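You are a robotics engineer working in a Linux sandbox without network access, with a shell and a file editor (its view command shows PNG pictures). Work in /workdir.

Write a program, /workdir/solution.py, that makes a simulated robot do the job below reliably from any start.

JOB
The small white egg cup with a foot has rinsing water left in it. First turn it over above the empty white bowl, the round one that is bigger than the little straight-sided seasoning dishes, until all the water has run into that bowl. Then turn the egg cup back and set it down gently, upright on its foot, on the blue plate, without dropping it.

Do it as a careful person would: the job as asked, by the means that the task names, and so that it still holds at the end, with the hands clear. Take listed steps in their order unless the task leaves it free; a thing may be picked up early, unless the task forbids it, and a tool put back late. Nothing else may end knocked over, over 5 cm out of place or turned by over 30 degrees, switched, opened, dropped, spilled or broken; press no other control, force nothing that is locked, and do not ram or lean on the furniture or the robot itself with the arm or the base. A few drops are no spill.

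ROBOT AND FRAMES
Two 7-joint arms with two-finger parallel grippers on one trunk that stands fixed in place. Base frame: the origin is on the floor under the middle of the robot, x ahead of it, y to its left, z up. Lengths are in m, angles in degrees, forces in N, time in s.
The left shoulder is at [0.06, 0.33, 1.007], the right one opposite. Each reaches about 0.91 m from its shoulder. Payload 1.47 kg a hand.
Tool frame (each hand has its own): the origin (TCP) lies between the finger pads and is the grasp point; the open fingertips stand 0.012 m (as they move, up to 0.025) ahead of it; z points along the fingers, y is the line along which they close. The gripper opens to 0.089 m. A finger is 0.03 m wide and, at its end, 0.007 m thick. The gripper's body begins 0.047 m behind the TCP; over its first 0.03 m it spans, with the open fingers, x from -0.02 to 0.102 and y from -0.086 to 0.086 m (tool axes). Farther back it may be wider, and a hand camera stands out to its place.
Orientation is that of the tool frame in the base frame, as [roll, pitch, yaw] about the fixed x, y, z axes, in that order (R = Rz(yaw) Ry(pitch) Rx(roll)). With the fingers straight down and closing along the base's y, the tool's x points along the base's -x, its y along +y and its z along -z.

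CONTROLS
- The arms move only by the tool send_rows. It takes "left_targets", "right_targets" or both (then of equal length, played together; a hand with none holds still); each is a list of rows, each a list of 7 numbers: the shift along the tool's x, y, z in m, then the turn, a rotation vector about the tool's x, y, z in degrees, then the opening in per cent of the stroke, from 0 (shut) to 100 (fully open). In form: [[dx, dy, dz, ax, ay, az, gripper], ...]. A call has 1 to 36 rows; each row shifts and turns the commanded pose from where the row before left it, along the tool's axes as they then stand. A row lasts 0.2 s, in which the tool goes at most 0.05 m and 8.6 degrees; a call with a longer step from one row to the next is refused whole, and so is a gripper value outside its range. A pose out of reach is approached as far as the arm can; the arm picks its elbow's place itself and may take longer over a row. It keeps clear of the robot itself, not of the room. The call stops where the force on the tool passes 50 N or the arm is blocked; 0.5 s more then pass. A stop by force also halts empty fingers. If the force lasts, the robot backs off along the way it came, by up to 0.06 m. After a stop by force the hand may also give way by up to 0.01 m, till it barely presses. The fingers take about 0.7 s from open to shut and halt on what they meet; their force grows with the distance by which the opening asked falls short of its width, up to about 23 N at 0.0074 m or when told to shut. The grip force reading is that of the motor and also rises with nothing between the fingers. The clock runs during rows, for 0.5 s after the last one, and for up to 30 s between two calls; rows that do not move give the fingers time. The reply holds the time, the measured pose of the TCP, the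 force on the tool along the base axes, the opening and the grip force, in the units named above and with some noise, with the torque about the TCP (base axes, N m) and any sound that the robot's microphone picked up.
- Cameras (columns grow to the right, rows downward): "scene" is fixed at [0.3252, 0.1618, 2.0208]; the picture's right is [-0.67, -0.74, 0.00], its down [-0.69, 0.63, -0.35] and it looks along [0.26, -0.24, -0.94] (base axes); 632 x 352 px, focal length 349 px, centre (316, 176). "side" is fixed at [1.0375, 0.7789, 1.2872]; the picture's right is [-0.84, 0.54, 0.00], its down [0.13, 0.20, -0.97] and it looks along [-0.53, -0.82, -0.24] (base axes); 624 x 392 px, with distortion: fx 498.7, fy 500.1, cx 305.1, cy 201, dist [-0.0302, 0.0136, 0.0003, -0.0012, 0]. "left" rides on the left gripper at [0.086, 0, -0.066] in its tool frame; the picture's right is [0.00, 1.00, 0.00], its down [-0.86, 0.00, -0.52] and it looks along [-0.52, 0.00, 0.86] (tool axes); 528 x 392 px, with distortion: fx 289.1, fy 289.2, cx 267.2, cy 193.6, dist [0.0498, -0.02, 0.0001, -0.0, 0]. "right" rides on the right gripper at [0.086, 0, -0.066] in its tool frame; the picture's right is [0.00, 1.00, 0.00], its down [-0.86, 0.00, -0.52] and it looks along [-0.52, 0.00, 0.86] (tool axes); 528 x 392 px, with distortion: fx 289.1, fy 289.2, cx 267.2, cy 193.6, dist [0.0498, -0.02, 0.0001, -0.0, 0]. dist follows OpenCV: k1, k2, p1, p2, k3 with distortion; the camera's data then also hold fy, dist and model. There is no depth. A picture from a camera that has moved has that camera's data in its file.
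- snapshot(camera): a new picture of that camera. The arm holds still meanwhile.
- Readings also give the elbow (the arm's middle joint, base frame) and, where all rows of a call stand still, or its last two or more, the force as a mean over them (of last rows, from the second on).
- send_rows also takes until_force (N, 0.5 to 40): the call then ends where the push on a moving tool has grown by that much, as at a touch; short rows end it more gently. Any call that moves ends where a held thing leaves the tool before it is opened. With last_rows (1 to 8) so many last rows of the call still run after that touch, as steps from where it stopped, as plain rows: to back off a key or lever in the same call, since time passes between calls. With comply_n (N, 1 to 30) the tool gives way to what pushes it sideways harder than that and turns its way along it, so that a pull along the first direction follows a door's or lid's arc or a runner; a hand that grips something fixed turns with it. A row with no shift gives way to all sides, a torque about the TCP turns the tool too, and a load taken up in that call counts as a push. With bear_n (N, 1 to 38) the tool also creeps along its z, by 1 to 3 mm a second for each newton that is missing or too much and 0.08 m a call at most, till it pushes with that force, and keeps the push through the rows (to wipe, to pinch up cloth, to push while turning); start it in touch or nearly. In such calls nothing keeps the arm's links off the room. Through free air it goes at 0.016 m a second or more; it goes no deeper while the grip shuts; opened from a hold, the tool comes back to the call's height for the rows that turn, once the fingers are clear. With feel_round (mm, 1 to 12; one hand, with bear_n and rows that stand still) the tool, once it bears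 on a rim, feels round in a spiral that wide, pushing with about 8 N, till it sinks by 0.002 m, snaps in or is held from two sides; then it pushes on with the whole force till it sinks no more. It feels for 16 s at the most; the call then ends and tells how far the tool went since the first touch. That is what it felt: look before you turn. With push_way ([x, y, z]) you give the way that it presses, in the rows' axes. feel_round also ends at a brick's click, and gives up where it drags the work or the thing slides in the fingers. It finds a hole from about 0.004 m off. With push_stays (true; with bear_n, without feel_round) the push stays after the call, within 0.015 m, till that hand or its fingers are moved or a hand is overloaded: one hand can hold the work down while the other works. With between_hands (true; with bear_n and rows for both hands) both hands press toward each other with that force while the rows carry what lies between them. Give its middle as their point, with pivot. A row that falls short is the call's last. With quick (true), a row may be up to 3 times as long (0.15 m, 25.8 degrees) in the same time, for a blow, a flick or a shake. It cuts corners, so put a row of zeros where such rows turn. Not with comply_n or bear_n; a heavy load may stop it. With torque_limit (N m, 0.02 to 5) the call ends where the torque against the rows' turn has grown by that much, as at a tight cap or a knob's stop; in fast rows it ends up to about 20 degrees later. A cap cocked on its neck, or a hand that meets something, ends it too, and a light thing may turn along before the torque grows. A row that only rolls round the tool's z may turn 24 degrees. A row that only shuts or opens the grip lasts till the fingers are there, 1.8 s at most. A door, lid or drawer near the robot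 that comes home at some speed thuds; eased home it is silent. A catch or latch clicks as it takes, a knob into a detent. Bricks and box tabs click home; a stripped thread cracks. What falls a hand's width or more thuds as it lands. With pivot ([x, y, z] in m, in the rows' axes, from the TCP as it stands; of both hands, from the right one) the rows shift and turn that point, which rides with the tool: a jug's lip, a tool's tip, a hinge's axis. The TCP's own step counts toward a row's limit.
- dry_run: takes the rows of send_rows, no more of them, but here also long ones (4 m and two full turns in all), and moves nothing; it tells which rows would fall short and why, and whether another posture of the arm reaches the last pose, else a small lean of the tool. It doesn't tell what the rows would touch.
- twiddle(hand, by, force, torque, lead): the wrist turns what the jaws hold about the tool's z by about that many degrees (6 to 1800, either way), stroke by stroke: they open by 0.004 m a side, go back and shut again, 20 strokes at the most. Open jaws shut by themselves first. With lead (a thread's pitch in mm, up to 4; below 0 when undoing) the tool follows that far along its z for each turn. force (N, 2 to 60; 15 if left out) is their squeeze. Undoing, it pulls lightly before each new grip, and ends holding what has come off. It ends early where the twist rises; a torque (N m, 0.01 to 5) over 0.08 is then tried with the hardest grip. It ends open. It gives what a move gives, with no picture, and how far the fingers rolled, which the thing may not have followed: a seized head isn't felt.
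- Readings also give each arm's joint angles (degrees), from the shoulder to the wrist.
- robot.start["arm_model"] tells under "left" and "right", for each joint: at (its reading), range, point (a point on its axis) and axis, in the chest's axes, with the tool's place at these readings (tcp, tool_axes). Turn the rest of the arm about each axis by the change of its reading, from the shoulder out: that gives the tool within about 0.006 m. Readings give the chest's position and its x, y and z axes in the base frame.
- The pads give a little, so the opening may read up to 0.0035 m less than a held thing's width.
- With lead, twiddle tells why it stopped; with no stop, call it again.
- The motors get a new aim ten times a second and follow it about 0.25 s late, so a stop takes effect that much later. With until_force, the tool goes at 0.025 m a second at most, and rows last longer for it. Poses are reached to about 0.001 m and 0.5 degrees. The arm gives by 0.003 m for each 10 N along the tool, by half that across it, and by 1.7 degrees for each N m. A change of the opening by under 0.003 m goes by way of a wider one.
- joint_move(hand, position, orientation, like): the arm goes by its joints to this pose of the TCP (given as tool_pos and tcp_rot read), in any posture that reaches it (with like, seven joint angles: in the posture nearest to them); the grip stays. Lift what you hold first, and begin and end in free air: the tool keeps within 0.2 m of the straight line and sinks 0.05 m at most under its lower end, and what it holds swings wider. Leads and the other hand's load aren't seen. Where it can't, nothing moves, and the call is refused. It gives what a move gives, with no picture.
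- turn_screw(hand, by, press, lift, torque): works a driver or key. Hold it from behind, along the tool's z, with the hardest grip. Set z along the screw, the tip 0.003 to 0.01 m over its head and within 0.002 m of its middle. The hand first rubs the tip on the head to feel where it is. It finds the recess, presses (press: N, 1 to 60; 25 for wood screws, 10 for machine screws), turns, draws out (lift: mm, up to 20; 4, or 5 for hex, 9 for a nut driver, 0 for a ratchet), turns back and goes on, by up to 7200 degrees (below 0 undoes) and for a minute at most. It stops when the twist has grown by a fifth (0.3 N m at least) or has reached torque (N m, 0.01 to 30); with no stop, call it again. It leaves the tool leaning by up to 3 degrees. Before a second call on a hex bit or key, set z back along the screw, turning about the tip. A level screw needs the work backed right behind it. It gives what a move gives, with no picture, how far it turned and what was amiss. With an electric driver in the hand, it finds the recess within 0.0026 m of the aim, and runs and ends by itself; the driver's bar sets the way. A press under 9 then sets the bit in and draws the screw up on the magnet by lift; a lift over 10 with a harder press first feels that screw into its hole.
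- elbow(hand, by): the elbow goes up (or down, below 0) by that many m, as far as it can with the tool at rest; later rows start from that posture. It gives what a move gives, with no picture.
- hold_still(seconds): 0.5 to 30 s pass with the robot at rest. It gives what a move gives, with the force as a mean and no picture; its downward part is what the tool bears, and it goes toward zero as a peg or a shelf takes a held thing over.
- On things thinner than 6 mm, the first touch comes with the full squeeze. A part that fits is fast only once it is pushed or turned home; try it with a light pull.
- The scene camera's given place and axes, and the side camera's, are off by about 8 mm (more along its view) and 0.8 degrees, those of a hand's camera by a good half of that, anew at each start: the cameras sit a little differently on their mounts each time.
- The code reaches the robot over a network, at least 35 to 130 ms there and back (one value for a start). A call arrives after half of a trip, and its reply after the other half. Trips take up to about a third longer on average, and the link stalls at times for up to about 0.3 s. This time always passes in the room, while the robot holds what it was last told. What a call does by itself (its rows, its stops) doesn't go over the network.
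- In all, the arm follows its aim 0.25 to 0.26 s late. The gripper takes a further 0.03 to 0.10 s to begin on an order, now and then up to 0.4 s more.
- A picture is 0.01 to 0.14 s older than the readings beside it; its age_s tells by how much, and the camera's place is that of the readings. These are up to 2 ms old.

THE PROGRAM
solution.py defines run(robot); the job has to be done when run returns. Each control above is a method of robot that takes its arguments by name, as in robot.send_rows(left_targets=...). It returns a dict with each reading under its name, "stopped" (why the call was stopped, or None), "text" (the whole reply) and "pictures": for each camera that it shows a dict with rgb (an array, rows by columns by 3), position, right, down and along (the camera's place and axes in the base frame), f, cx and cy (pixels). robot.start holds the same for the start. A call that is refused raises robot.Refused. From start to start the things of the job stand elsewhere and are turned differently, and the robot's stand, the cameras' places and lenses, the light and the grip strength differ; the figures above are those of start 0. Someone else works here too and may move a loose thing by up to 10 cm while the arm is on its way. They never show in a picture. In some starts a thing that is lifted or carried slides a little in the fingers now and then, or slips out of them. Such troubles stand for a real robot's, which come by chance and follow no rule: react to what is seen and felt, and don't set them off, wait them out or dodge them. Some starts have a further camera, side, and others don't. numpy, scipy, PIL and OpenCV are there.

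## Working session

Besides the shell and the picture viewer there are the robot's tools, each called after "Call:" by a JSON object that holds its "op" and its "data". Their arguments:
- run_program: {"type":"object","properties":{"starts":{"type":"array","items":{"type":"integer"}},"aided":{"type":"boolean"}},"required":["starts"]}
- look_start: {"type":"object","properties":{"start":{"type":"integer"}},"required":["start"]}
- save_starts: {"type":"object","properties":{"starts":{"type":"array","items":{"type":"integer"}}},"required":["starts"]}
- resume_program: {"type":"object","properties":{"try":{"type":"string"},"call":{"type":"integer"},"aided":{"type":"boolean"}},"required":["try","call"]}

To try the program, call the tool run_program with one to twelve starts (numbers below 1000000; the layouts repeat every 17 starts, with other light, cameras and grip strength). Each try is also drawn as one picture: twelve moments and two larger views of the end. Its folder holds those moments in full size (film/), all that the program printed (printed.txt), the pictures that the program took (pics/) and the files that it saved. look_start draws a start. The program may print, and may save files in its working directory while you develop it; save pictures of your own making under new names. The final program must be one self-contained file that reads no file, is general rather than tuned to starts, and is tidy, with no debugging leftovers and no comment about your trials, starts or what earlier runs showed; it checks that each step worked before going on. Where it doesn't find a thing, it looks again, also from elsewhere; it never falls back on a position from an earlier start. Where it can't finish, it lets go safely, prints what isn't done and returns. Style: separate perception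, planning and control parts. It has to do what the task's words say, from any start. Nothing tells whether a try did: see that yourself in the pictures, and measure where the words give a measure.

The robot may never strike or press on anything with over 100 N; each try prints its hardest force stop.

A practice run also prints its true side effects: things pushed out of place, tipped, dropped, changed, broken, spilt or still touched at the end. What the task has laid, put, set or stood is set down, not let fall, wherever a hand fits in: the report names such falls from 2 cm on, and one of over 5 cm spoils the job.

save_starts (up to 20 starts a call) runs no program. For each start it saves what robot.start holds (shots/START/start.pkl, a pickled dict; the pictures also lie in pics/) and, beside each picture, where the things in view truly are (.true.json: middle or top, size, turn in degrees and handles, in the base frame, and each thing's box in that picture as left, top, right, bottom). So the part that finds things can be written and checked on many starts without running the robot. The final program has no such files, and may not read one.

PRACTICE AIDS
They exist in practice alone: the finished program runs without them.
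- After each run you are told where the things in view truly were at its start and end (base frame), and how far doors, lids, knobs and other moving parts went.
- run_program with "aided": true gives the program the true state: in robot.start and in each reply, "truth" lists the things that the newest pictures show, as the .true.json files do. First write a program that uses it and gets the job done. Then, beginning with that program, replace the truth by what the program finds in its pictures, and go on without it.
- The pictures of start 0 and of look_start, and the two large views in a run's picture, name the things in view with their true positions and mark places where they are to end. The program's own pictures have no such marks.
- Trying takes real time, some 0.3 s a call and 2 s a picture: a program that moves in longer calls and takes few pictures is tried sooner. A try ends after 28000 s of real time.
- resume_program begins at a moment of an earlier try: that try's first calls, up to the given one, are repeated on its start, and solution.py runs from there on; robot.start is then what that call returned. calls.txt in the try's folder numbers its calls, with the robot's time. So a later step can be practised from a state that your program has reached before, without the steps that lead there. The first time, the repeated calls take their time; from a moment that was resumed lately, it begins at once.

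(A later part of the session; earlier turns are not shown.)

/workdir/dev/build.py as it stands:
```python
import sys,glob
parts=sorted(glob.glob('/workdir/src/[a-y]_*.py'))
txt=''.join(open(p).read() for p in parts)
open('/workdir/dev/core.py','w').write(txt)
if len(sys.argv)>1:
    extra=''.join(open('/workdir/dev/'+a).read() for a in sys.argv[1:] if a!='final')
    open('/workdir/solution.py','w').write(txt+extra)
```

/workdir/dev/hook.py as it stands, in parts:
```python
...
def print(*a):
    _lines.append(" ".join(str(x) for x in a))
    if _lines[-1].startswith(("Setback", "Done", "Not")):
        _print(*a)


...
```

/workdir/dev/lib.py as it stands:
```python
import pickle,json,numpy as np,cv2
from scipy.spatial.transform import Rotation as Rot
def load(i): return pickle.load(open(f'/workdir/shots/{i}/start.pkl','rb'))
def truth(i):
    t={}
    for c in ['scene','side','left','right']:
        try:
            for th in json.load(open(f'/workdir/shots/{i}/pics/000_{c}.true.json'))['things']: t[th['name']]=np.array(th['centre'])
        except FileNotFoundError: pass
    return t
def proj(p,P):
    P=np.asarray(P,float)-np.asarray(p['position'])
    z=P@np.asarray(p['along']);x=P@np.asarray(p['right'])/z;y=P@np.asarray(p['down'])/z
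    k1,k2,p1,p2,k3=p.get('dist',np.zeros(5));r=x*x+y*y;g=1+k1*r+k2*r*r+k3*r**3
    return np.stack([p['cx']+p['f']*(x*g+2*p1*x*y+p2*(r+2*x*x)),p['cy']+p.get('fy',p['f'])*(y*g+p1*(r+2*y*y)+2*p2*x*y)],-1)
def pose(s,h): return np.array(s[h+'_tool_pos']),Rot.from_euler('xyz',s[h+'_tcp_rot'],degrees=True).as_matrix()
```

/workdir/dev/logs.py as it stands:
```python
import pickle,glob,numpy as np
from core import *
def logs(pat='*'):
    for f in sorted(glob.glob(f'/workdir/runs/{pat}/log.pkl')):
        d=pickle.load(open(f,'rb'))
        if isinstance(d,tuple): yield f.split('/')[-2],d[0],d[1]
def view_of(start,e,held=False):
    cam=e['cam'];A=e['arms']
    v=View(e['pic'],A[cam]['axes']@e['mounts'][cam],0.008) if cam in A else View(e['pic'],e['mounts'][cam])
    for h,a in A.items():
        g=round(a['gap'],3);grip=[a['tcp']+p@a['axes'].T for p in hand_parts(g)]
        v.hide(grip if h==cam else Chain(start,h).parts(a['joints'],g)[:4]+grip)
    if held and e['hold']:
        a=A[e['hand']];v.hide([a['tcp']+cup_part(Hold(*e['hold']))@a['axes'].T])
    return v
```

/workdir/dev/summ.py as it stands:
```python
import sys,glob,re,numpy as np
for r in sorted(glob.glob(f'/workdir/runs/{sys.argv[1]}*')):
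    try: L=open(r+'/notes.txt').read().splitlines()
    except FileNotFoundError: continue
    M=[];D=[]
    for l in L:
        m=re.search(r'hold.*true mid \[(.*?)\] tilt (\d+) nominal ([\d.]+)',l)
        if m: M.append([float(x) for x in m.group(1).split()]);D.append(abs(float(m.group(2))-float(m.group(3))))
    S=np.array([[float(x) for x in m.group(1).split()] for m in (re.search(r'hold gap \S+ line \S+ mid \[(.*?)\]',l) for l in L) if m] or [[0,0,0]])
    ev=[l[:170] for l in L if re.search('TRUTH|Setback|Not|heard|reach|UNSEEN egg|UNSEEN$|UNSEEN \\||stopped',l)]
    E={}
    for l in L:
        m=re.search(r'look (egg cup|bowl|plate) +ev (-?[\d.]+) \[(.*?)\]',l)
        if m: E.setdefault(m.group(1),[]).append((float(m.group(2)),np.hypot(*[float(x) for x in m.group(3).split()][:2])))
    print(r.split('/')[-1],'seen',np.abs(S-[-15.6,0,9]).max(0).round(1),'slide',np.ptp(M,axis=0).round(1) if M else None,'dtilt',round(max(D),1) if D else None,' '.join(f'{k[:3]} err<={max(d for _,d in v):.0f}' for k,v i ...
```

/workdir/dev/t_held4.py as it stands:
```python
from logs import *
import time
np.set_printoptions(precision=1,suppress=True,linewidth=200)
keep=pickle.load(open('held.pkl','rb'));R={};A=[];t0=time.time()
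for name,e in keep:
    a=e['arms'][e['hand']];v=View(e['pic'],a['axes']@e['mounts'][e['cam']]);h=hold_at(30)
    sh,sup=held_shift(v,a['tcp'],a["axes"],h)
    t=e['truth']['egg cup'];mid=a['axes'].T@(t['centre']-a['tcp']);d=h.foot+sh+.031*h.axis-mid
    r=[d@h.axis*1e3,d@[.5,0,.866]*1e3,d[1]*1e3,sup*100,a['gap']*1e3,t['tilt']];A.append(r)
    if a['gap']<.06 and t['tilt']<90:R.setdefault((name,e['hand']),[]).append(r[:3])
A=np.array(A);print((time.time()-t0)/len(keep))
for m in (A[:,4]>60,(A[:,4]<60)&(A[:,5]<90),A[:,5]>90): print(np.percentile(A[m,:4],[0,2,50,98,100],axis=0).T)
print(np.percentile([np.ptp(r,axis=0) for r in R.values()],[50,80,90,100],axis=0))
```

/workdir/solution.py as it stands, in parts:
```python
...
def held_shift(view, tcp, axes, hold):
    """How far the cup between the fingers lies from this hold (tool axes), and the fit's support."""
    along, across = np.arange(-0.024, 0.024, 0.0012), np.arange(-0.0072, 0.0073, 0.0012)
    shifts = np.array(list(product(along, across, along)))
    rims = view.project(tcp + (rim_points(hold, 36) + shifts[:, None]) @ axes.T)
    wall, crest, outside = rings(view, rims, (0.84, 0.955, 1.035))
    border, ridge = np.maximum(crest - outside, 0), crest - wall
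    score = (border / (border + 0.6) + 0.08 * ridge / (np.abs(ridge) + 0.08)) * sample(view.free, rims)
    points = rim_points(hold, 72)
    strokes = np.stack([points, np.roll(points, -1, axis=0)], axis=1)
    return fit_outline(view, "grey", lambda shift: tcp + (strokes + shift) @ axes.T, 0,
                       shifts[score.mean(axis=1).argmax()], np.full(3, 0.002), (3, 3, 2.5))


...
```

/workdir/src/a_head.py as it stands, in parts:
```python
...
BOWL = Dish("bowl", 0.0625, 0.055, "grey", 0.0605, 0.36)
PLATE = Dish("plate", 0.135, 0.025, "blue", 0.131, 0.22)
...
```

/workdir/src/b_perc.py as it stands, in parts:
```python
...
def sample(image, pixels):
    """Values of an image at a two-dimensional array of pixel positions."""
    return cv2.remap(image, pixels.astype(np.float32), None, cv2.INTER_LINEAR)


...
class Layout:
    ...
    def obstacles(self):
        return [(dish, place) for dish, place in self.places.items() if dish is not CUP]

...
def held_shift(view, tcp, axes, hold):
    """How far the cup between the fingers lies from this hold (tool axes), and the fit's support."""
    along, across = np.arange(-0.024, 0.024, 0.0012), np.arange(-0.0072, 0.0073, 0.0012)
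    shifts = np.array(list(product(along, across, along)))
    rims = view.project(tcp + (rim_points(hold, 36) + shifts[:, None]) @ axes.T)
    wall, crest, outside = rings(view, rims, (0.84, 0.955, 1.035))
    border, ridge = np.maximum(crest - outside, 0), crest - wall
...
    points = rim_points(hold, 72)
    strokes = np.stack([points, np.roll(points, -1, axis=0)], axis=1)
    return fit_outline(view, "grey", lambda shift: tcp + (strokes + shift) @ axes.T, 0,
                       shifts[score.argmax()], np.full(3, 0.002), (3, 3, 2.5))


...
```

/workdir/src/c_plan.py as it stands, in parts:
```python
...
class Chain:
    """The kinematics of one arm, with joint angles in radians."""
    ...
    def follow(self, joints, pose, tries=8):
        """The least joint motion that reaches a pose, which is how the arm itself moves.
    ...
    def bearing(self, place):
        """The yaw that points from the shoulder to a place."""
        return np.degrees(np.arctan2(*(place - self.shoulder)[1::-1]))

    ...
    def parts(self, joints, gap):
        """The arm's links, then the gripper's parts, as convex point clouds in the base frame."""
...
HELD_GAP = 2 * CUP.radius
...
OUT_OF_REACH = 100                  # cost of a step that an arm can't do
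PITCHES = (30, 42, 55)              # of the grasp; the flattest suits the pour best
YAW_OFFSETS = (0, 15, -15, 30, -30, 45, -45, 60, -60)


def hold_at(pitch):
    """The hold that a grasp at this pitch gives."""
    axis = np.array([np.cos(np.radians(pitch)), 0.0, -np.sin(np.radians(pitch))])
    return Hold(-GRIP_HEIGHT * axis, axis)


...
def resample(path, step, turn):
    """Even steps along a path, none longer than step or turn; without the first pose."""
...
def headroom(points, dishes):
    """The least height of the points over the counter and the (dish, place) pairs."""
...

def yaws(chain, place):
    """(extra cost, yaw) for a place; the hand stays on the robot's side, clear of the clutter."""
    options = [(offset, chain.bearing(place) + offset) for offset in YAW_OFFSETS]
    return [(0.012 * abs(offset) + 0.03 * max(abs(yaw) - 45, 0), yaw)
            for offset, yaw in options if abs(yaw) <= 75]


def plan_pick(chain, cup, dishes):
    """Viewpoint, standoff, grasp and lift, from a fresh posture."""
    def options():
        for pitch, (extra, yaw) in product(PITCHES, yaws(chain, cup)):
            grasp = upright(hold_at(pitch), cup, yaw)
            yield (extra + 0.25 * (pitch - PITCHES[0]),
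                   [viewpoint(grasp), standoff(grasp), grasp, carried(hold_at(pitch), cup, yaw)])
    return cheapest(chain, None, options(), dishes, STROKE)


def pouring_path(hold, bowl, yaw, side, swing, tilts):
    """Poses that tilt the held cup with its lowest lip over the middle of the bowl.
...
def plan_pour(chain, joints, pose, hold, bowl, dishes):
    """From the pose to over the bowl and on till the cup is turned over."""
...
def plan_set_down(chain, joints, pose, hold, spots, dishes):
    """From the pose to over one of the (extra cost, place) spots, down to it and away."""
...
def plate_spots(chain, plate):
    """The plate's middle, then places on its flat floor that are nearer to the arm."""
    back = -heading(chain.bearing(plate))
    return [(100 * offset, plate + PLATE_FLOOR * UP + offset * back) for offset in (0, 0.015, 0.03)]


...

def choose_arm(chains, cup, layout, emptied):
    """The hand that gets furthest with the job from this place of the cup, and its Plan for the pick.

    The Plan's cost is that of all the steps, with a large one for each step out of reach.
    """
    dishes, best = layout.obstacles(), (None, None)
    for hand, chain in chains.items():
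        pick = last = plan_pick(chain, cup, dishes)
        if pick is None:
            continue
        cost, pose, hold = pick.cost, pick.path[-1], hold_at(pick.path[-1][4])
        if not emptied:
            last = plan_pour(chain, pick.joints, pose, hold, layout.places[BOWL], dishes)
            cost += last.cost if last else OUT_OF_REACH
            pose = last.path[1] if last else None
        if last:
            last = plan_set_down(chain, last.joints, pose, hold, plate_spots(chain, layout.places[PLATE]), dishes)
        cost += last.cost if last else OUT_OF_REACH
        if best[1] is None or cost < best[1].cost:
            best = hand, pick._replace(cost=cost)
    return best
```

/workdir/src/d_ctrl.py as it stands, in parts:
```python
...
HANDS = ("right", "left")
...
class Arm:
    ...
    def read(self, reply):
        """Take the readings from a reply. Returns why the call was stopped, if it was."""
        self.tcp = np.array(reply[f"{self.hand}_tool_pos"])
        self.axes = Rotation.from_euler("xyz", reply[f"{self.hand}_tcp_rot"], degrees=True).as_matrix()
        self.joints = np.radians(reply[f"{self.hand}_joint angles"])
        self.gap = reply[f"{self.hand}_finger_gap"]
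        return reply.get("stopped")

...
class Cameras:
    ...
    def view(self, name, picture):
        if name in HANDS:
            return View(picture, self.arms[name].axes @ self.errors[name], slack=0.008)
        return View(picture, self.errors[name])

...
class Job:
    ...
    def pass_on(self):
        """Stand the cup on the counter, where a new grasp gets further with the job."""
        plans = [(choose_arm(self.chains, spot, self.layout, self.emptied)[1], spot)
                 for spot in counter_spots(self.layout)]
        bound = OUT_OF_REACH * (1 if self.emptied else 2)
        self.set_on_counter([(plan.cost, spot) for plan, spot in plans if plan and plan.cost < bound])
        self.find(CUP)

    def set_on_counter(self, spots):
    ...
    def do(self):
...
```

```bash
cd /workdir && python3 - <<'E'
p='src/b_perc.py';s=open(p).read()
old='''    score = (border / (border + 0.6) + 0.08 * ridge / (np.abs(ridge) + 0.08)) * sample(view.free, rims)
'''
new='''    match = border / (border + 0.15) * (1 + ridge / (np.abs(ridge) + 0.08)) * sample(view.free, rims)
    score = match.mean(axis=1) * (1 - 3 * np.linalg.norm(shifts, axis=1))
'''
assert old in s;s=s.replace(old,new).replace('shifts[score.mean(axis=1).argmax()]','shifts[score.argmax()]')
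open(p,'w').write(s)
E
python3 dev/build.py && cd dev && sed -i 's/a\[.axes.\],\*h)/a["axes"],h)/' t_held4.py && time python3 t_held4.py; cat t_rand.py
```

```text
0.1553590709129266
[[ -2.5  -2.2  -0.4   1.2   1.7]
 [ -0.3  -0.1   1.7   3.    4.3]
 [ -2.4  -2.3   0.1   2.5   2.8]
 [ 66.7  66.9  81.9  98.6 100. ]]
[[ -2.8  -2.1  -0.5   1.2   1.9]
 [ -1.1   0.    1.8   3.4   4.5]
 [ -3.1  -2.5  -0.2   2.4   3.1]
 [ 55.6  59.7  81.9 100.  100. ]]
[[-5.1 -4.9 -1.7  1.2  1.4]
 [ 0.4  0.4  2.7  4.6  4.6]
 [-1.6 -1.6  0.   1.   1.3]
 [62.5 64.9 75.  89.7 94.4]]
[[1.4 1.1 1.1]
 [1.8 1.4 1.4]
 [2.2 1.4 1.5]
 [3.3 2.2 1.9]]
from core import *
import lib,sys,time
np.set_printoptions(precision=2,suppress=True,linewidth=200)
rng=np.random.default_rng(int(sys.argv[1]));C={}
for k in range(int(sys.argv[2])):
    i=rng.integers(17);s=lib.load(i);T=lib.truth(i)
    P={d:np.array([*T[n][:2],.9]) for d,n in((CUP,'egg cup'),(BOWL,'dip bowl'),(PLATE,'dinner plate'))}
    while True:
        Q={d:p+heading(rng.uniform(0,360))*rng.uniform(0,.1)*(1 if d is CUP or rng.random()<.6 else 0) for d,p in P.items()}
        if all(apart(Q[a],Q[b])>a.radius+b.radius+.01 for a,b in combinations(Q,2)) and min(q[0]-d.radius*.7 for d,q in Q.items())>.5: break
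    L=Layout();L.places=Q;chains={h:Chain(s,h) for h in HANDS};t0=time.time()
    h,p=choose_arm(chains,Q[CUP],L,False)
    kind='nopick' if p is None else ['direct','noplate','nopour'][int(p.cost//100)]
    if kind in('noplate','nopour'):
        em=kind=='noplate';pl=[(choose_arm(chains,sp,L,em)[1],sp) for sp in counter_spots(L)]
        sp=[(q.cost,x) for q,x in pl if q and q.cost<(100 if em else 200)]
        ok=plan_set_down(chains[h],p.joints,p.path[-1],hold_at(p.path[-1][4]),sp,L.obstacles())
        kind+='-relay' if ok else '-FAIL'
    C[kind]=C.get(kind,0)+1
    if kind not in('direct','noplate-relay') or p.path[0][4]>31: print(i,kind,h,*[q[:2] for q in Q.values()],p and p.path[0][3:5],p and round(p.cost),f'{time.time()-t0:.0f}s')
print(C)
real	1m46.274s
user	1m44.697s
sys	0m6.322s
```

```bash
cd /workdir/dev && cat > t_odd.py <<'E'
from core import *
import core,lib,sys,time
np.set_printoptions(precision=2,suppress=True,linewidth=200)
s=lib.load(8);chains={h:Chain(s,h) for h in HANDS}
bowl=np.array([.653,-.212,.9]);plate=np.array([.656,.279,.9]);D=[(BOWL,bowl),(PLATE,plate)]
def why(chain,joints,path):
    for k,pose in enumerate(resample(path,.025,7)):
        r=chain.follow(joints,pose)
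        if r is None: return f'{k} unreach'
        joints=r[0];parts=chain.parts(joints,HELD_GAP)
        if headroom(np.vstack(parts[4:]),D)<.005: return f'{k} hand'
        if headroom(np.vstack(parts[1:4]),D)<.013: return f'{k} links'
        sp=np.abs(joints[:,None]-chain.limits).min(1)
        if sp.min()<.1: return f'{k} limit{sp.argmin()}'
        if r[1]<.012: return f'{k} sing'
    return 'ok'
for cup in ([.60,-.07],[.58,-.03],[.58,-.12],[.62,-.1],[.56,-.07]):
  cup=np.array([*cup,.9])
  for h,c in chains.items():
    p=plan_pick(c,cup,D)
    if not p: print(cup,h,'nopick');continue
    hold=hold_at(p.path[-1][4]);q=plan_pour(c,p.joints,p.path[-1],hold,bowl,D)
    print(cup,h,'pick',p.path[0][3:5],np.degrees(p.joints).round(),'pour',q and round(q.cost,1))
    if not q and h=='right':
        for e,yaw in yaws(c,bowl):
            print('    ',round(yaw),[why(c,p.joints,np.vstack([p.path[-1],pouring_path(hold,bowl,yaw,sd,sw,np.linspace(0,135,28))])) for sd in(1,-1) for sw in(-25,0,25,45)])
print(chains['right'].shoulder,np.degrees(chains['right'].limits).T)
E
python3 t_odd.py
```

```text
[ 0.6  -0.07  0.9 ] right pick [-34.31  30.  ] [-72. -51.  95. 111.  -9.  37.  79.] pour 5.0
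[ 0.6  -0.07  0.9 ] left pick [-36.54  30.  ] [ 37.  16.   0. 121.   0. -17.  -0.] pour None
[ 0.58 -0.03  0.9 ] right pick [29.97 30.  ] [ 30.   4.   0. 137.  -0. -21.  -0.] pour None
     11 ['14 limit6', '8 unreach', '16 limit4', '19 limit4', '13 limit6', '30 limit6', '23 limit4', '22 limit4']
     26 ['16 limit6', '13 limit6', '12 limit4', '14 limit4', '11 limit6', '36 limit4', '27 limit4', '12 sing']
     -4 ['11 limit6', '16 limit4', '22 limit4', '14 sing', '16 limit6', '12 limit6', '19 limit4', '20 limit4']
     41 ['18 limit6', '15 limit6', '8 unreach', '12 limit4', 'ok', '19 unreach', '13 unreach', '7 unreach']
     -19 ['24 limit4', '17 unreach', '15 unreach', '11 unreach', '21 limit6', '15 limit6', '9 unreach', '16 limit4']
     56 ['8 limit5', '17 limit6', '14 limit6', 'ok', '19 unreach', '15 unreach', '8 unreach', '7 unreach']
     -34 ['17 unreach', '15 unreach', '11 unreach', '11 unreach', '13 limit5', '18 limit6', '14 limit6', 'ok']
     71 ['7 unreach', '15 limit5', '16 limit6', '14 limit6', '16 unreach', '10 unreach', '7 unreach', '7 unreach']
     -49 ['15 unreach', '13 unreach', '11 unreach', '11 unreach', '12 unreach', '18 sing', '16 limit6', '14 limit6']
[ 0.58 -0.03  0.9 ] left pick [-34.71  30.  ] [ 35.   9.  -0. 130.  -0. -19.   0.] pour None
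[ 0.58 -0.12  0.9 ] right pick [-38.03  30.  ] [-67. -54.  89. 120.  -3.  36.  75.] pour 5.1
[ 0.58 -0.12  0.9 ] left pick [-40.89  30.  ] [ 41.  18.   0. 118.   0. -16.  -0.] pour None
[ 0.62 -0.1   0.9 ] right pick [-37.69  30.  ] [-77. -50.  97. 109. -11.  38.  80.] pour 5.0
[ 0.62 -0.1   0.9 ] left pick [-37.53  30.  ] [ 38.  21.   0. 113.   0. -14.  -0.] pour None
[ 0.56 -0.07  0.9 ] right pick [27.46 30.  ] [ 27.  -2.   0. 145.  -0. -22.   0.] pour 9.3
[ 0.56 -0.07  0.9 ] left pick [-38.67  30.  ] [ 39.  11.  -0. 128.   0. -19.   0.] pour None
[ 0.06 -0.33  1.01] [[-175. -116. -175.   -3. -175.  -95. -175.]
 [ 175.  118.  175.  181.  175.  178.  175.]]
```

```bash
cd /workdir && python3 - <<'E'
p='src/c_plan.py';s=open(p).read()
s=s.replace('''YAW_OFFSETS = (0, 15, -15, 30, -30, 45, -45, 60, -60)
''','''YAW_OFFSETS = (0, 15, -15, 30, -30, 45, -45, 60, -60)       # from the line that leads from the shoulder
''')
s=s.replace('''def yaws(chain, place):
    """(extra cost, yaw) for a place; the hand stays on the robot's side, clear of the clutter."""
    options = [(offset, chain.bearing(place) + offset) for offset in YAW_OFFSETS]''','''def yaws(chain, place, offsets=YAW_OFFSETS):
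    """(extra cost, yaw) for a place; the hand stays on the robot's side, clear of the clutter."""
    options = [(offset, chain.bearing(place) + offset) for offset in offsets]''')
s=s.replace('''def plan_pick(chain, cup, dishes):''','''def plan_pick(chain, cup, dishes, offsets):''').replace("product(PITCHES, yaws(chain, cup)):","product(PITCHES, yaws(chain, cup, offsets)):")
i=s.index('def choose_arm(')
s=s[:i]+'''def cost_after(chain, pick, layout, emptied):
    """The cost of the steps that follow a pick, with OUT_OF_REACH for each that the arm can't do."""
    dishes, joints, pose = layout.obstacles(), pick.joints, pick.path[-1]
    hold, cost = hold_at(pose[4]), 0.0
    if not emptied:
        pour = plan_pour(chain, joints, pose, hold, layout.places[BOWL], dishes)
        if pour is None:
            return 2 * OUT_OF_REACH
        cost, joints, pose = pour.cost, pour.joints, pour.path[1]
    down = plan_set_down(chain, joints, pose, hold, plate_spots(chain, layout.places[PLATE]), dishes)
    return cost + (down.cost if down else OUT_OF_REACH)


def gets_on(pick, emptied):
    """Whether at least the next step can follow a pick from choose_arm."""
    return pick is not None and pick.cost < OUT_OF_REACH * (1 if emptied else 2)


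def choose_arm(chains, cup, layout, emptied):
    """The hand that gets furthest with the job from this place of the cup, and its Plan for the pick.

    The Plan's cost is that of all the steps. Where the easiest grasp leads
    nowhere, grasps from either side are tried, which leave the elbow elsewhere.
    """
    hand = best = None
    for offsets in (YAW_OFFSETS, (-45, -60), (45, 60)):
        for name, chain in chains.items():
            pick = plan_pick(chain, cup, layout.obstacles(), offsets)
            if pick:
                pick = pick._replace(cost=pick.cost + cost_after(chain, pick, layout, emptied))
                if best is None or pick.cost < best.cost:
                    hand, best = name, pick
        if gets_on(best, emptied):
            break
    return hand, best
'''
open(p,'w').write(s)
p='src/d_ctrl.py';s=open(p).read()
old='''        bound = OUT_OF_REACH * (1 if self.emptied else 2)
        self.set_on_counter([(plan.cost, spot) for plan, spot in plans if plan and plan.cost < bound])
'''
assert old in s
s=s.replace(old,'''        self.set_on_counter([(plan.cost, spot) for plan, spot in plans if gets_on(plan, self.emptied)])
''')
open(p,'w').write(s)
E
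python3 dev/build.py && cd dev && (timeout 560 python3 t_rand.py 1 100 > o0.txt & timeout 560 python3 t_rand.py 2 100 > o1.txt; wait; cat o0.txt o1.txt)
```

```text
3 nopour-relay left [ 0.62 -0.14] [ 0.62 -0.25] [0.6  0.29] [-70.31  30.  ] 202 10s
{'direct': 90, 'noplate-relay': 9, 'nopour-relay': 1}
2 direct right [ 0.7  -0.11] [ 0.64 -0.2 ] [0.73 0.18] [34.23 55.  ] 22 2s
13 noplate-relay right [ 0.74 -0.11] [ 0.66 -0.18] [0.66 0.32] [33.32 55.  ] 118 4s
{'direct': 92, 'noplate-relay': 8}
```

```bash
cd /workdir && python3 dev/build.py hook.py
```

```text
(no output)
```

Call:
{"op": "run_program", "data": {"starts": [8,168,185,219,236,253,270,287,304,321], "aided": true}}

```text
start 8: the program ran to its end; ended at 75 s after 53 calls; force stops 0; side effects: none; picture: runs/014_start8/film.png
truly, at the start (base frame, m): egg cup middle [0.601, -0.071, 0.931], turned 12.0 degrees; dip bowl middle [0.653, -0.212, 0.927], turned 44.0 degrees; dinner plate middle [0.656, 0.279, 0.912], turned 177.0 degrees
truly, at the end (base frame, m): egg cup middle [0.655, 0.279, 0.937], turned 60.0 degrees; dip bowl middle [0.653, -0.212, 0.927], turned 44.0 degrees; dinner plate middle [0.656, 0.279, 0.912], turned 177.0 degrees; kitchen scale tare button middle [0.884, 0.36, 0.919], slid to -0.0 (shut 0.0, open 0.002)
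truly, parts that move: top drawer slides from 0 (shut) to 475 (open) mm: 0 at the start, 0 to 0 on the way, 0 at the end; kitchen scale tare button slides from 0 (shut) to 2 (open) mm: -0 at the start, -0 to -0 on the way, -0 at the end
Done: the egg cup is emptied into the bowl and stands on the plate.

start 168: the program ran to its end; ended at 124 s after 96 calls; force stops 0; side effects: none; picture: runs/014_start168/film.png
truly, at the start (base frame, m): egg cup middle [0.819, -0.182, 0.931], turned 162.0 degrees; dip bowl middle [0.759, -0.347, 0.927], turned -143.0 degrees; dinner plate middle [0.744, 0.337, 0.912], turned -178.0 degrees
truly, at the end (base frame, m): egg cup middle [0.746, 0.336, 0.937], turned -159.0 degrees; dip bowl middle [0.759, -0.347, 0.927], turned -143.0 degrees; dinner plate middle [0.744, 0.337, 0.912], turned -178.0 degrees; kitchen scale tare button middle [0.934, 0.31, 0.919], slid to -0.0 (shut 0.0, open 0.002)
truly, parts that move: top drawer slides from 0 (shut) to 475 (open) mm: 0 at the start, 0 to 0 on the way, 0 at the end; second drawer slides from 0 (shut) to 475 (open) mm: 0 at the start, 0 to 0 on the way, 0 at the end; kitchen scale tare button slides from 0 (shut) to 2 (open) mm: -0 at the start, -0 to -0 on the way, -0 at the end
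Setback: the egg cup isn't where it was.
Done: the egg cup is emptied into the bowl and stands on the plate.

start 185: the program ran to its end; ended at 110 s after 86 calls; force stops 0; side effects: none; picture: runs/014_start185/film.png
truly, at the start (base frame, m): egg cup middle [0.819, -0.182, 0.931], turned 162.0 degrees; dip bowl middle [0.759, -0.347, 0.927], turned -143.0 degrees; dinner plate middle [0.744, 0.337, 0.912], turned -178.0 degrees
truly, at the end (base frame, m): egg cup middle [0.745, 0.34, 0.937], turned -159.0 degrees; dip bowl middle [0.759, -0.347, 0.927], turned -143.0 degrees; dinner plate middle [0.744, 0.337, 0.912], turned -178.0 degrees; kitchen scale tare button middle [0.934, 0.31, 0.919], slid to -0.0 (shut 0.0, open 0.002)
truly, parts that move: top drawer slides from 0 (shut) to 475 (open) mm: 0 at the start, 0 to 0 on the way, 0 at the end; second drawer slides from 0 (shut) to 475 (open) mm: 0 at the start, 0 to 0 on the way, 0 at the end; kitchen scale tare button slides from 0 (shut) to 2 (open) mm: -0 at the start, -0 to -0 on the way, -0 at the end
Done: the egg cup is emptied into the bowl and stands on the plate.

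start 219: the program ran to its end; ended at 112 s after 86 calls; force stops 0; side effects: none; picture: runs/014_start219/film.png
truly, at the start (base frame, m): egg cup middle [0.819, -0.182, 0.931], turned 162.0 degrees; dip bowl middle [0.759, -0.347, 0.927], turned -143.0 degrees; dinner plate middle [0.744, 0.337, 0.912], turned -178.0 degrees
truly, at the end (base frame, m): egg cup middle [0.744, 0.336, 0.937], turned -159.0 degrees; dip bowl middle [0.759, -0.347, 0.927], turned -143.0 degrees; dinner plate middle [0.744, 0.337, 0.912], turned -178.0 degrees; kitchen scale tare button middle [0.934, 0.31, 0.919], slid to -0.0 (shut 0.0, open 0.002)
truly, parts that move: top drawer slides from 0 (shut) to 475 (open) mm: 0 at the start, 0 to 0 on the way, 0 at the end; second drawer slides from 0 (shut) to 475 (open) mm: 0 at the start, 0 to 0 on the way, 0 at the end; kitchen scale tare button slides from 0 (shut) to 2 (open) mm: -0 at the start, -0 to -0 on the way, -0 at the end
Done: the egg cup is emptied into the bowl and stands on the plate.

start 236: the program ran to its end; ended at 109 s after 87 calls; force stops 0; side effects: none; picture: runs/014_start236/film.png
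truly, at the start (base frame, m): egg cup middle [0.819, -0.182, 0.931], turned 162.0 degrees; dip bowl middle [0.759, -0.347, 0.927], turned -143.0 degrees; dinner plate middle [0.744, 0.337, 0.912], turned -178.0 degrees
truly, at the end (base frame, m): egg cup middle [0.74, 0.338, 0.937], turned -144.0 degrees; dip bowl middle [0.759, -0.347, 0.927], turned -143.0 degrees; dinner plate middle [0.744, 0.337, 0.912], turned -178.0 degrees; kitchen scale tare button middle [0.934, 0.31, 0.919], slid to -0.0 (shut 0.0, open 0.002)
truly, parts that move: top drawer slides from 0 (shut) to 475 (open) mm: 0 at the start, 0 to 0 on the way, 0 at the end; second drawer slides from 0 (shut) to 475 (open) mm: 0 at the start, 0 to 0 on the way, 0 at the end; kitchen scale tare button slides from 0 (shut) to 2 (open) mm: -0 at the start, -0 to -0 on the way, -0 at the end
Done: the egg cup is emptied into the bowl and stands on the plate.

start 253: the program ran to its end; ended at 107 s after 86 calls; force stops 0; side effects: none; picture: runs/014_start253/film.png
truly, at the start (base frame, m): egg cup middle [0.819, -0.182, 0.931], turned 162.0 degrees; dip bowl middle [0.759, -0.347, 0.927], turned -143.0 degrees; dinner plate middle [0.744, 0.337, 0.912], turned -178.0 degrees
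truly, at the end (base frame, m): egg cup middle [0.741, 0.336, 0.937], turned -158.0 degrees; dip bowl middle [0.759, -0.347, 0.927], turned -143.0 degrees; dinner plate middle [0.744, 0.337, 0.912], turned -178.0 degrees; kitchen scale tare button middle [0.934, 0.31, 0.919], slid to -0.0 (shut 0.0, open 0.002)
truly, parts that move: top drawer slides from 0 (shut) to 475 (open) mm: 0 at the start, 0 to 0 on the way, 0 at the end; second drawer slides from 0 (shut) to 475 (open) mm: 0 at the start, 0 to 0 on the way, 0 at the end; kitchen scale tare button slides from 0 (shut) to 2 (open) mm: -0 at the start, -0 to -0 on the way, -0 at the end
Done: the egg cup is emptied into the bowl and stands on the plate.

start 270: the program ran to its end; ended at 118 s after 100 calls; force stops 0; side effects: none; picture: runs/014_start270/film.png
truly, at the start (base frame, m): egg cup middle [0.819, -0.182, 0.931], turned 162.0 degrees; dip bowl middle [0.759, -0.347, 0.927], turned -143.0 degrees; dinner plate middle [0.744, 0.337, 0.912], turned -178.0 degrees
truly, at the end (base frame, m): egg cup middle [0.747, 0.338, 0.937], turned -170.0 degrees; dip bowl middle [0.759, -0.347, 0.927], turned -143.0 degrees; dinner plate middle [0.744, 0.337, 0.912], turned -178.0 degrees; kitchen scale tare button middle [0.934, 0.31, 0.919], slid to -0.0 (shut 0.0, open 0.002); tongs middle [1.036, 0.235, 0.915], turned 2.0 degrees; kitchen scale middle [1.02, 0.365, 0.909], turned -90.0 degrees
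truly, parts that move: top drawer slides from 0 (shut) to 475 (open) mm: 0 at the start, 0 to 0 on the way, 0 at the end; second drawer slides from 0 (shut) to 475 (open) mm: 0 at the start, 0 to 0 on the way, 0 at the end; kitchen scale tare button slides from 0 (shut) to 2 (open) mm: -0 at the start, -0 to -0 on the way, -0 at the end
Setback: the egg cup isn't where it was.
Done: the egg cup is emptied into the bowl and stands on the plate.

start 287: the program ran to its end; ended at 107 s after 86 calls; force stops 0; side effects: none; picture: runs/014_start287/film.png
truly, at the start (base frame, m): egg cup middle [0.819, -0.182, 0.931], turned 162.0 degrees; dip bowl middle [0.759, -0.347, 0.927], turned -143.0 degrees; dinner plate middle [0.744, 0.337, 0.912], turned -178.0 degrees
truly, at the end (base frame, m): egg cup middle [0.742, 0.335, 0.937], turned -159.0 degrees; dip bowl middle [0.759, -0.347, 0.927], turned -143.0 degrees; dinner plate middle [0.744, 0.337, 0.912], turned -178.0 degrees; kitchen scale tare button middle [0.934, 0.31, 0.919], slid to -0.0 (shut 0.0, open 0.002)
truly, parts that move: top drawer slides from 0 (shut) to 475 (open) mm: 0 at the start, 0 to 0 on the way, 0 at the end; second drawer slides from 0 (shut) to 475 (open) mm: 0 at the start, 0 to 0 on the way, 0 at the end; kitchen scale tare button slides from 0 (shut) to 2 (open) mm: -0 at the start, -0 to -0 on the way, -0 at the end
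Done: the egg cup is emptied into the bowl and stands on the plate.

start 304: the program ran to its end; ended at 112 s after 100 calls; force stops 0; side effects: none; picture: runs/014_start304/film.png
truly, at the start (base frame, m): egg cup middle [0.819, -0.182, 0.931], turned 162.0 degrees; dip bowl middle [0.759, -0.347, 0.927], turned -143.0 degrees; dinner plate middle [0.744, 0.337, 0.912], turned -178.0 degrees
truly, at the end (base frame, m): egg cup middle [0.745, 0.335, 0.937], turned -162.0 degrees; dip bowl middle [0.759, -0.347, 0.927], turned -143.0 degrees; dinner plate middle [0.744, 0.337, 0.912], turned -178.0 degrees; kitchen scale tare button middle [0.934, 0.31, 0.919], slid to -0.0 (shut 0.0, open 0.002)
truly, parts that move: top drawer slides from 0 (shut) to 475 (open) mm: 0 at the start, 0 to 0 on the way, 0 at the end; second drawer slides from 0 (shut) to 475 (open) mm: 0 at the start, 0 to 0 on the way, 0 at the end; kitchen scale tare button slides from 0 (shut) to 2 (open) mm: -0 at the start, -0 to -0 on the way, -0 at the end
Setback: the egg cup isn't where it was.
Done: the egg cup is emptied into the bowl and stands on the plate.

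start 321: the program ran to its end; ended at 111 s after 86 calls; force stops 0; side effects: none; picture: runs/014_start321/film.png
truly, at the start (base frame, m): egg cup middle [0.819, -0.182, 0.931], turned 162.0 degrees; dip bowl middle [0.759, -0.347, 0.927], turned -143.0 degrees; dinner plate middle [0.744, 0.337, 0.912], turned -178.0 degrees
truly, at the end (base frame, m): egg cup middle [0.745, 0.336, 0.937], turned -161.0 degrees; dip bowl middle [0.759, -0.347, 0.927], turned -143.0 degrees; dinner plate middle [0.744, 0.337, 0.912], turned -178.0 degrees; kitchen scale tare button middle [0.934, 0.31, 0.919], slid to -0.0 (shut 0.0, open 0.002)
truly, parts that move: top drawer slides from 0 (shut) to 475 (open) mm: 0 at the start, 0 to 0 on the way, 0 at the end; second drawer slides from 0 (shut) to 475 (open) mm: 0 at the start, 0 to 0 on the way, 0 at the end; kitchen scale tare button slides from 0 (shut) to 2 (open) mm: -0 at the start, -0 to -0 on the way, -0 at the end
Done: the egg cup is emptied into the bowl and stands on the plate.
```

```bash
cd /workdir && python3 dev/summ.py 014 | cut -c1-150
```

```text
014_start168 seen [1.8 0.8 3.4] slide [2.6 1.8 0.8] dtilt 0.6 pla err<=11 bow err<=21 egg err<=23 
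    Setback: the egg cup isn't where it was.
014_start185 seen [2.2 1.8 2.2] slide [1.5 1.9 0.9] dtilt 0.8 pla err<=8 bow err<=11 egg err<=4
014_start219 seen [1.3 1.4 4.3] slide [1.8 1.8 1.3] dtilt 0.9 pla err<=7 bow err<=9 egg err<=17
014_start236 seen [2.2 0.3 0.8] slide [1.8 0.7 0.8] dtilt 0.7 pla err<=11 bow err<=12 egg err<=12
014_start253 seen [2.2 1.3 1.1] slide [0.8 1.7 0.8] dtilt 0.7 pla err<=5 bow err<=9 egg err<=4
014_start270 seen [2.7 1.5 1.5] slide [3.8 1.5 2.6] dtilt 1.0 pla err<=3 bow err<=3 egg err<=28 
       TRUTH call 57 send_rows: egg cup [749.  -6. 931.] -> [707. -26. 931.] tilt 0 tcp [ 650.3   43.9 1138.9] 
       TRUTH call 58 snapshot: egg cup [707. -26. 931.] -> [702. -29. 931.] tilt 0 tcp [684.4  26.9 992.7] 
       TRUTH call 60 snapshot: egg cup [701. -29. 931.] -> [679. -40. 931.] tilt 0 tcp [684.4  26.9 992.7] 
    Setback: the egg cup isn't where it was.
014_start287 seen [2.9 1.4 4.1] slide [4.5 2.  3.7] dtilt 1.0 pla err<=5 bow err<=4 egg err<=2
014_start304 seen [0.9 1.3 0.9] slide [1.5 2.2 1.9] dtilt 0.9 pla err<=12 bow err<=8 egg err<=13 
       TRUTH call 57 send_rows: egg cup [745.  -9. 931.] -> [753.  44. 931.] tilt 0 tcp [ 647.4   40.2 1138.3] 
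       TRUTH call 60 snapshot: egg cup [753.  44. 931.] -> [755.  57. 931.] tilt 0 tcp [681.2  20.9 992.4] 
    Setback: the egg cup isn't where it was. 
       TRUTH call 61 send_rows: egg cup [755.  57. 931.] -> [756.  62. 931.] tilt 0 tcp [681.2  20.9 992.4]
014_start321 seen [1.4 0.9 2.3] slide [1.5 1.5 3.8] dtilt 0.8 pla err<=10 bow err<=5 egg err<=5 
       TRUTH call 67 send_rows: egg cup [750. -10. 931.] -> [748. -14. 931.] tilt 0 tcp [748.  -13.6 948.1]
014_start8 seen [1.4 0.5 1.7] slide [1.3 1.  1.3] dtilt 0.8 pla err<=5 bow err<=3 egg err<=2
```

View /workdir/runs/014_start168/film.png

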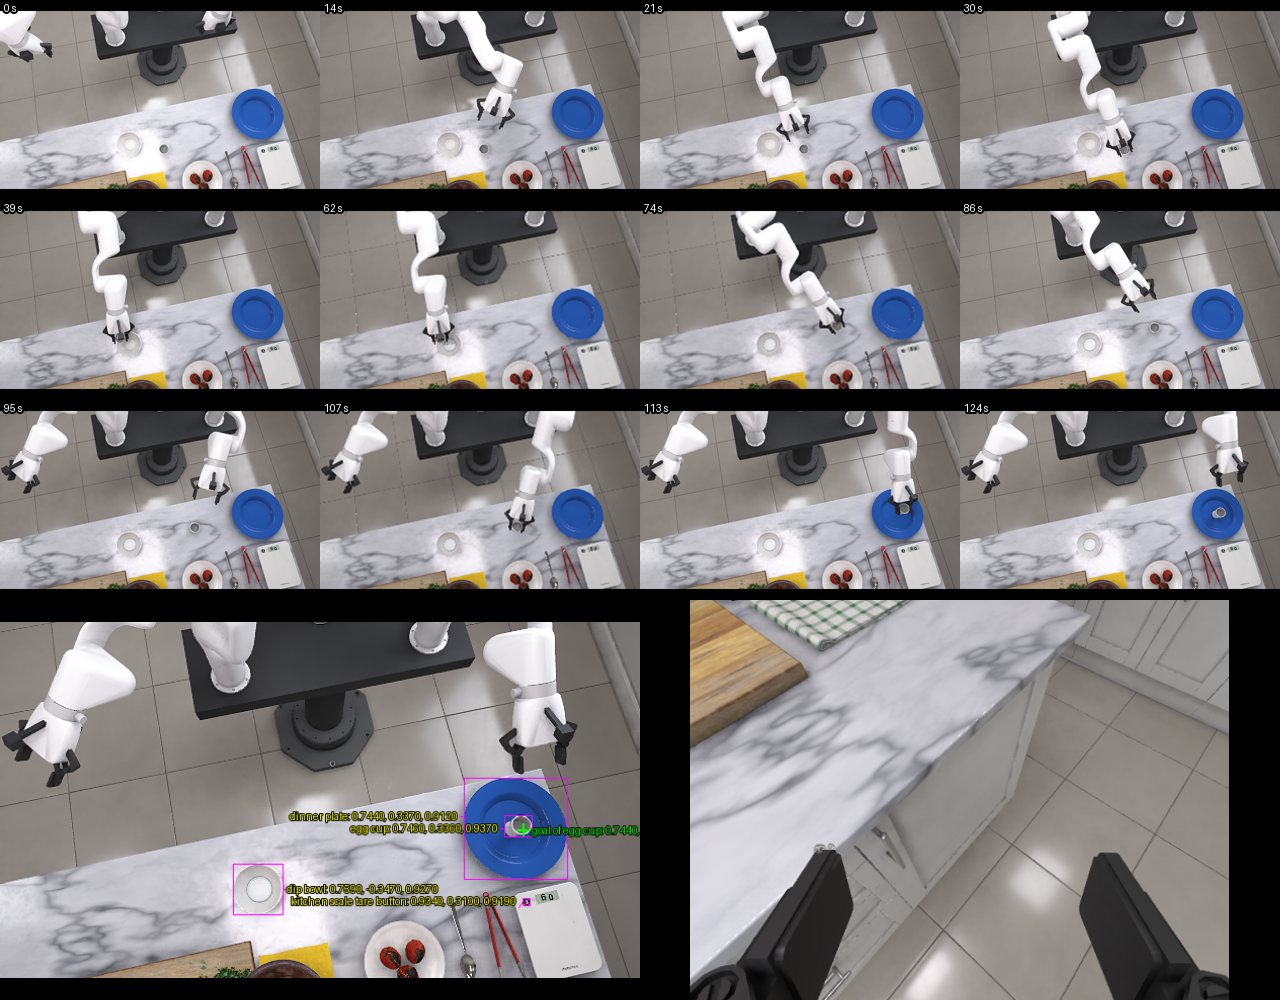

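```bash
cd /workdir && head -42 runs/014_start168/notes.txt; tail -1 runs/014_start168/notes.txt; for s in 219 236 304; do echo $s;  grep -n "egg cup  ev" runs/014_start$s/notes.txt; tail -1 runs/014_start$s/notes.txt; done
```

```text
  0   0.0 look plate    ev 1 [-6.6 -6.6]
  0   0.0 look bowl     ev 1 [-10. -11.]
  0   0.0 look egg cup  ev 1 [-14.9 -17.4]
  6   9.7 look plate    ev 1 [-9.5 -5.8]
  6   9.7 look bowl     ev 1 [-2.7 -1. ]
  6   9.7 look egg cup  ev 1 [-0.8 -2.3]
Setback: the egg cup isn't where it was.
 11  13.2 look egg cup  ev 1 [-1.4 -2.4]
 16  17.3 look plate    ev 1 [-9.4 -5.7]
 16  17.3 look bowl     ev 1 [-3.6 -3.6]
 16  17.3 look egg cup  ev 1 [-0.8 -2.5]
 20  20.4 look plate    ev 1 [-9.4 -5.7]
 20  20.4 look bowl     ev 1 [-5.5 -7.7]
 20  20.4 look egg cup  ev 1 [-0.1 -1.6]
 24  22.5 look plate    ev 1 [-9.3 -5.7]
 24  22.5 look bowl     ev 1 [ -0.3 -13.2]
 24  22.5 look egg cup  ev 1 [ 0.7 -0.9]
 26  25.0 open gap 88.7 line 0.33 mid [-14.8  -0.9  10.5] | true mid [-15.2  -1.6   8.8] tilt 0 nominal 0.1
 28  27.1 hold gap 48.9 line 0.28 mid [-14.5   0.8  11.3] | true mid [-14.9   0.7   9.7] tilt 0 nominal 0.3
 30  29.6 hold gap 48.9 line 0.33 mid [-14.3   0.5  11. ] | true mid [-15.3  -0.5   9.3] tilt 0 nominal 0.0
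 33  29.6 look plate    ev 1 [-9.3 -5.7]
 33  29.6 look bowl     ev 1 [-11.2 -13. ]
 35  36.3 hold gap 48.9 line 0.42 mid [-14.7   0.7  11.2] | true mid [-14.8  -0.8   9.4] tilt 0 nominal 0.1
 37  38.9 hold gap 48.9 line 0.44 mid [-14.7   0.6  11.3] | true mid [-14.6  -0.    9.5] tilt 19 nominal 18.4
 40  38.9 look bowl     ev 1 [ 0.5 -1.5]
 46  63.7 hold gap 48.9 line 0.10 mid [-14.1   0.6  11.3] | true mid [-14.7  -0.2  10.1] tilt 0 nominal 0.1
 49  63.7 look bowl     ev 1 [ 0.8 -1.1]
 49  63.7 look plate    ev 1 [-9.3 -5.7]
 51  74.0 hold gap 48.9 line 0.11 mid [-13.9   0.6  10.8] | true mid [-14.3  -0.1   9.8] tilt 0 nominal 0.2
 53  79.2 touch True [ 0.3 -0.1 -0.3]
 59  85.7 look egg cup  ev 1 [ 0.3 -2.4]
 66  94.2 look plate    ev 1 [-7.8 -5.1]
 66  94.2 look bowl     ev 1 [-2.8 -3.5]
 66  94.2 look egg cup  ev 1 [ 0.2 -1.5]
 70  97.5 look plate    ev 1 [-9.5 -5.9]
 70  97.5 look bowl     ev 1 [-11.5 -15.2]
 70  97.5 look egg cup  ev 1 [ 0.8 -1.6]
 74  99.6 look plate    ev 1 [-9.4 -5.7]
 74  99.6 look bowl     ev 1 [-12.3 -17.3]
 74  99.6 look egg cup  ev 1 [ 0.9 -1.6]
 76 102.2 open gap 88.7 line 0.10 mid [-16.2  -3.2  12. ] | true mid [-16.5  -3.3   9.6] tilt 0 nominal 0.1
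 78 104.3 hold gap 48.5 line 0.09 mid [-16.5   0.7  12.2] | true mid [-16.3   0.4  10.1] tilt 0 nominal 0.1
hand left mounts {'scene': array([3.5, 1. , 0. ]), 'right': array([-2.3, -0.3, -0.6]), 'left': array([-1.1, -1.4,  1.6]), 'side': array([6.4, 9.4, 0. ])} t 123.8
219
3:  0   0.0 look egg cup  ev 1 [-10.8  13.5]
6:  6  10.0 look egg cup  ev 1 [0.6 3.1]
9: 10  13.0 look egg cup  ev 1 [0.3 2.1]
12: 14  15.0 look egg cup  ev 1 [0.6 1.3]
26: 49  74.0 look egg cup  ev 1 [0.8 3.1]
29: 56  82.2 look egg cup  ev 1 [0.4 0.6]
32: 60  85.3 look egg cup  ev 1 [1.2 0.8]
35: 64  87.3 look egg cup  ev 1 [1. 0.]
44: 86 111.3 look egg cup  ev 1 [0.1 1.1]
hand left mounts {'scene': array([-2.9, -7.3,  0. ]), 'right': array([-1.2, -2.6,  2. ]), 'left': array([-0.7, -2.3, -0.6]), 'side': array([ 5.4, -1.2,  0. ])} t 111.3
236
3:  0   0.0 look egg cup  ev 1 [-11.5  -0.5]
6:  6  11.3 look egg cup  ev 1 [ 1.9 -1.4]
9: 10  14.0 look egg cup  ev 1 [ 0.9 -0.9]
12: 14  15.6 look egg cup  ev 1 [ 1.9 -1.9]
26: 50  73.3 look egg cup  ev 1 [1.7 1.2]
29: 57  81.9 look egg cup  ev 1 [-0.4  0.7]
32: 61  84.4 look egg cup  ev 1 [ 0.  -0.1]
35: 65  86.1 look egg cup  ev 1 [ 0.7 -1. ]
44: 87 108.4 look egg cup  ev 1 [0.3 0.9]
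hand left mounts {'scene': array([  8.1, -14.7,   0. ]), 'right': array([ 0.6, -2.8,  0.3]), 'left': array([0.2, 4.3, 1.1]), 'side': array([-7.6, 16.5,  0. ])} t 108.4
304
3:  0   0.0 look egg cup  ev 1 [-8.6  0.8]
6:  6  10.1 look egg cup  ev 1 [2.3 0.4]
9: 10  12.8 look egg cup  ev 1 [ 1.3 -0.6]
12: 14  14.4 look egg cup  ev 1 [1.3 0.4]
26: 49  70.3 look egg cup  ev 1 [1.4 0.3]
29: 56  78.1 look egg cup  ev 1 [ 1.7 -0.7]
34: 60  80.7 look egg cup  ev 1 [ -1.1 -12.5]
37: 65  84.0 look egg cup  ev 1 [ 0.9 -0.5]
40: 70  85.6 look egg cup  ev 1 [ 1.  -0.4]
43: 74  88.3 look egg cup  ev 1 [ 0.3 -1.3]
46: 78  90.0 look egg cup  ev 1 [ 1.2 -0.3]
55:100 111.5 look egg cup  ev 1 [ 0.3 -0.7]
hand left mounts {'scene': array([3. , 2.3, 0. ]), 'right': array([-2. , -2.5,  1.6]), 'left': array([-5. ,  5.3, -0. ]), 'side': array([-13.3, -17.9,   0. ])} t 111.5
```

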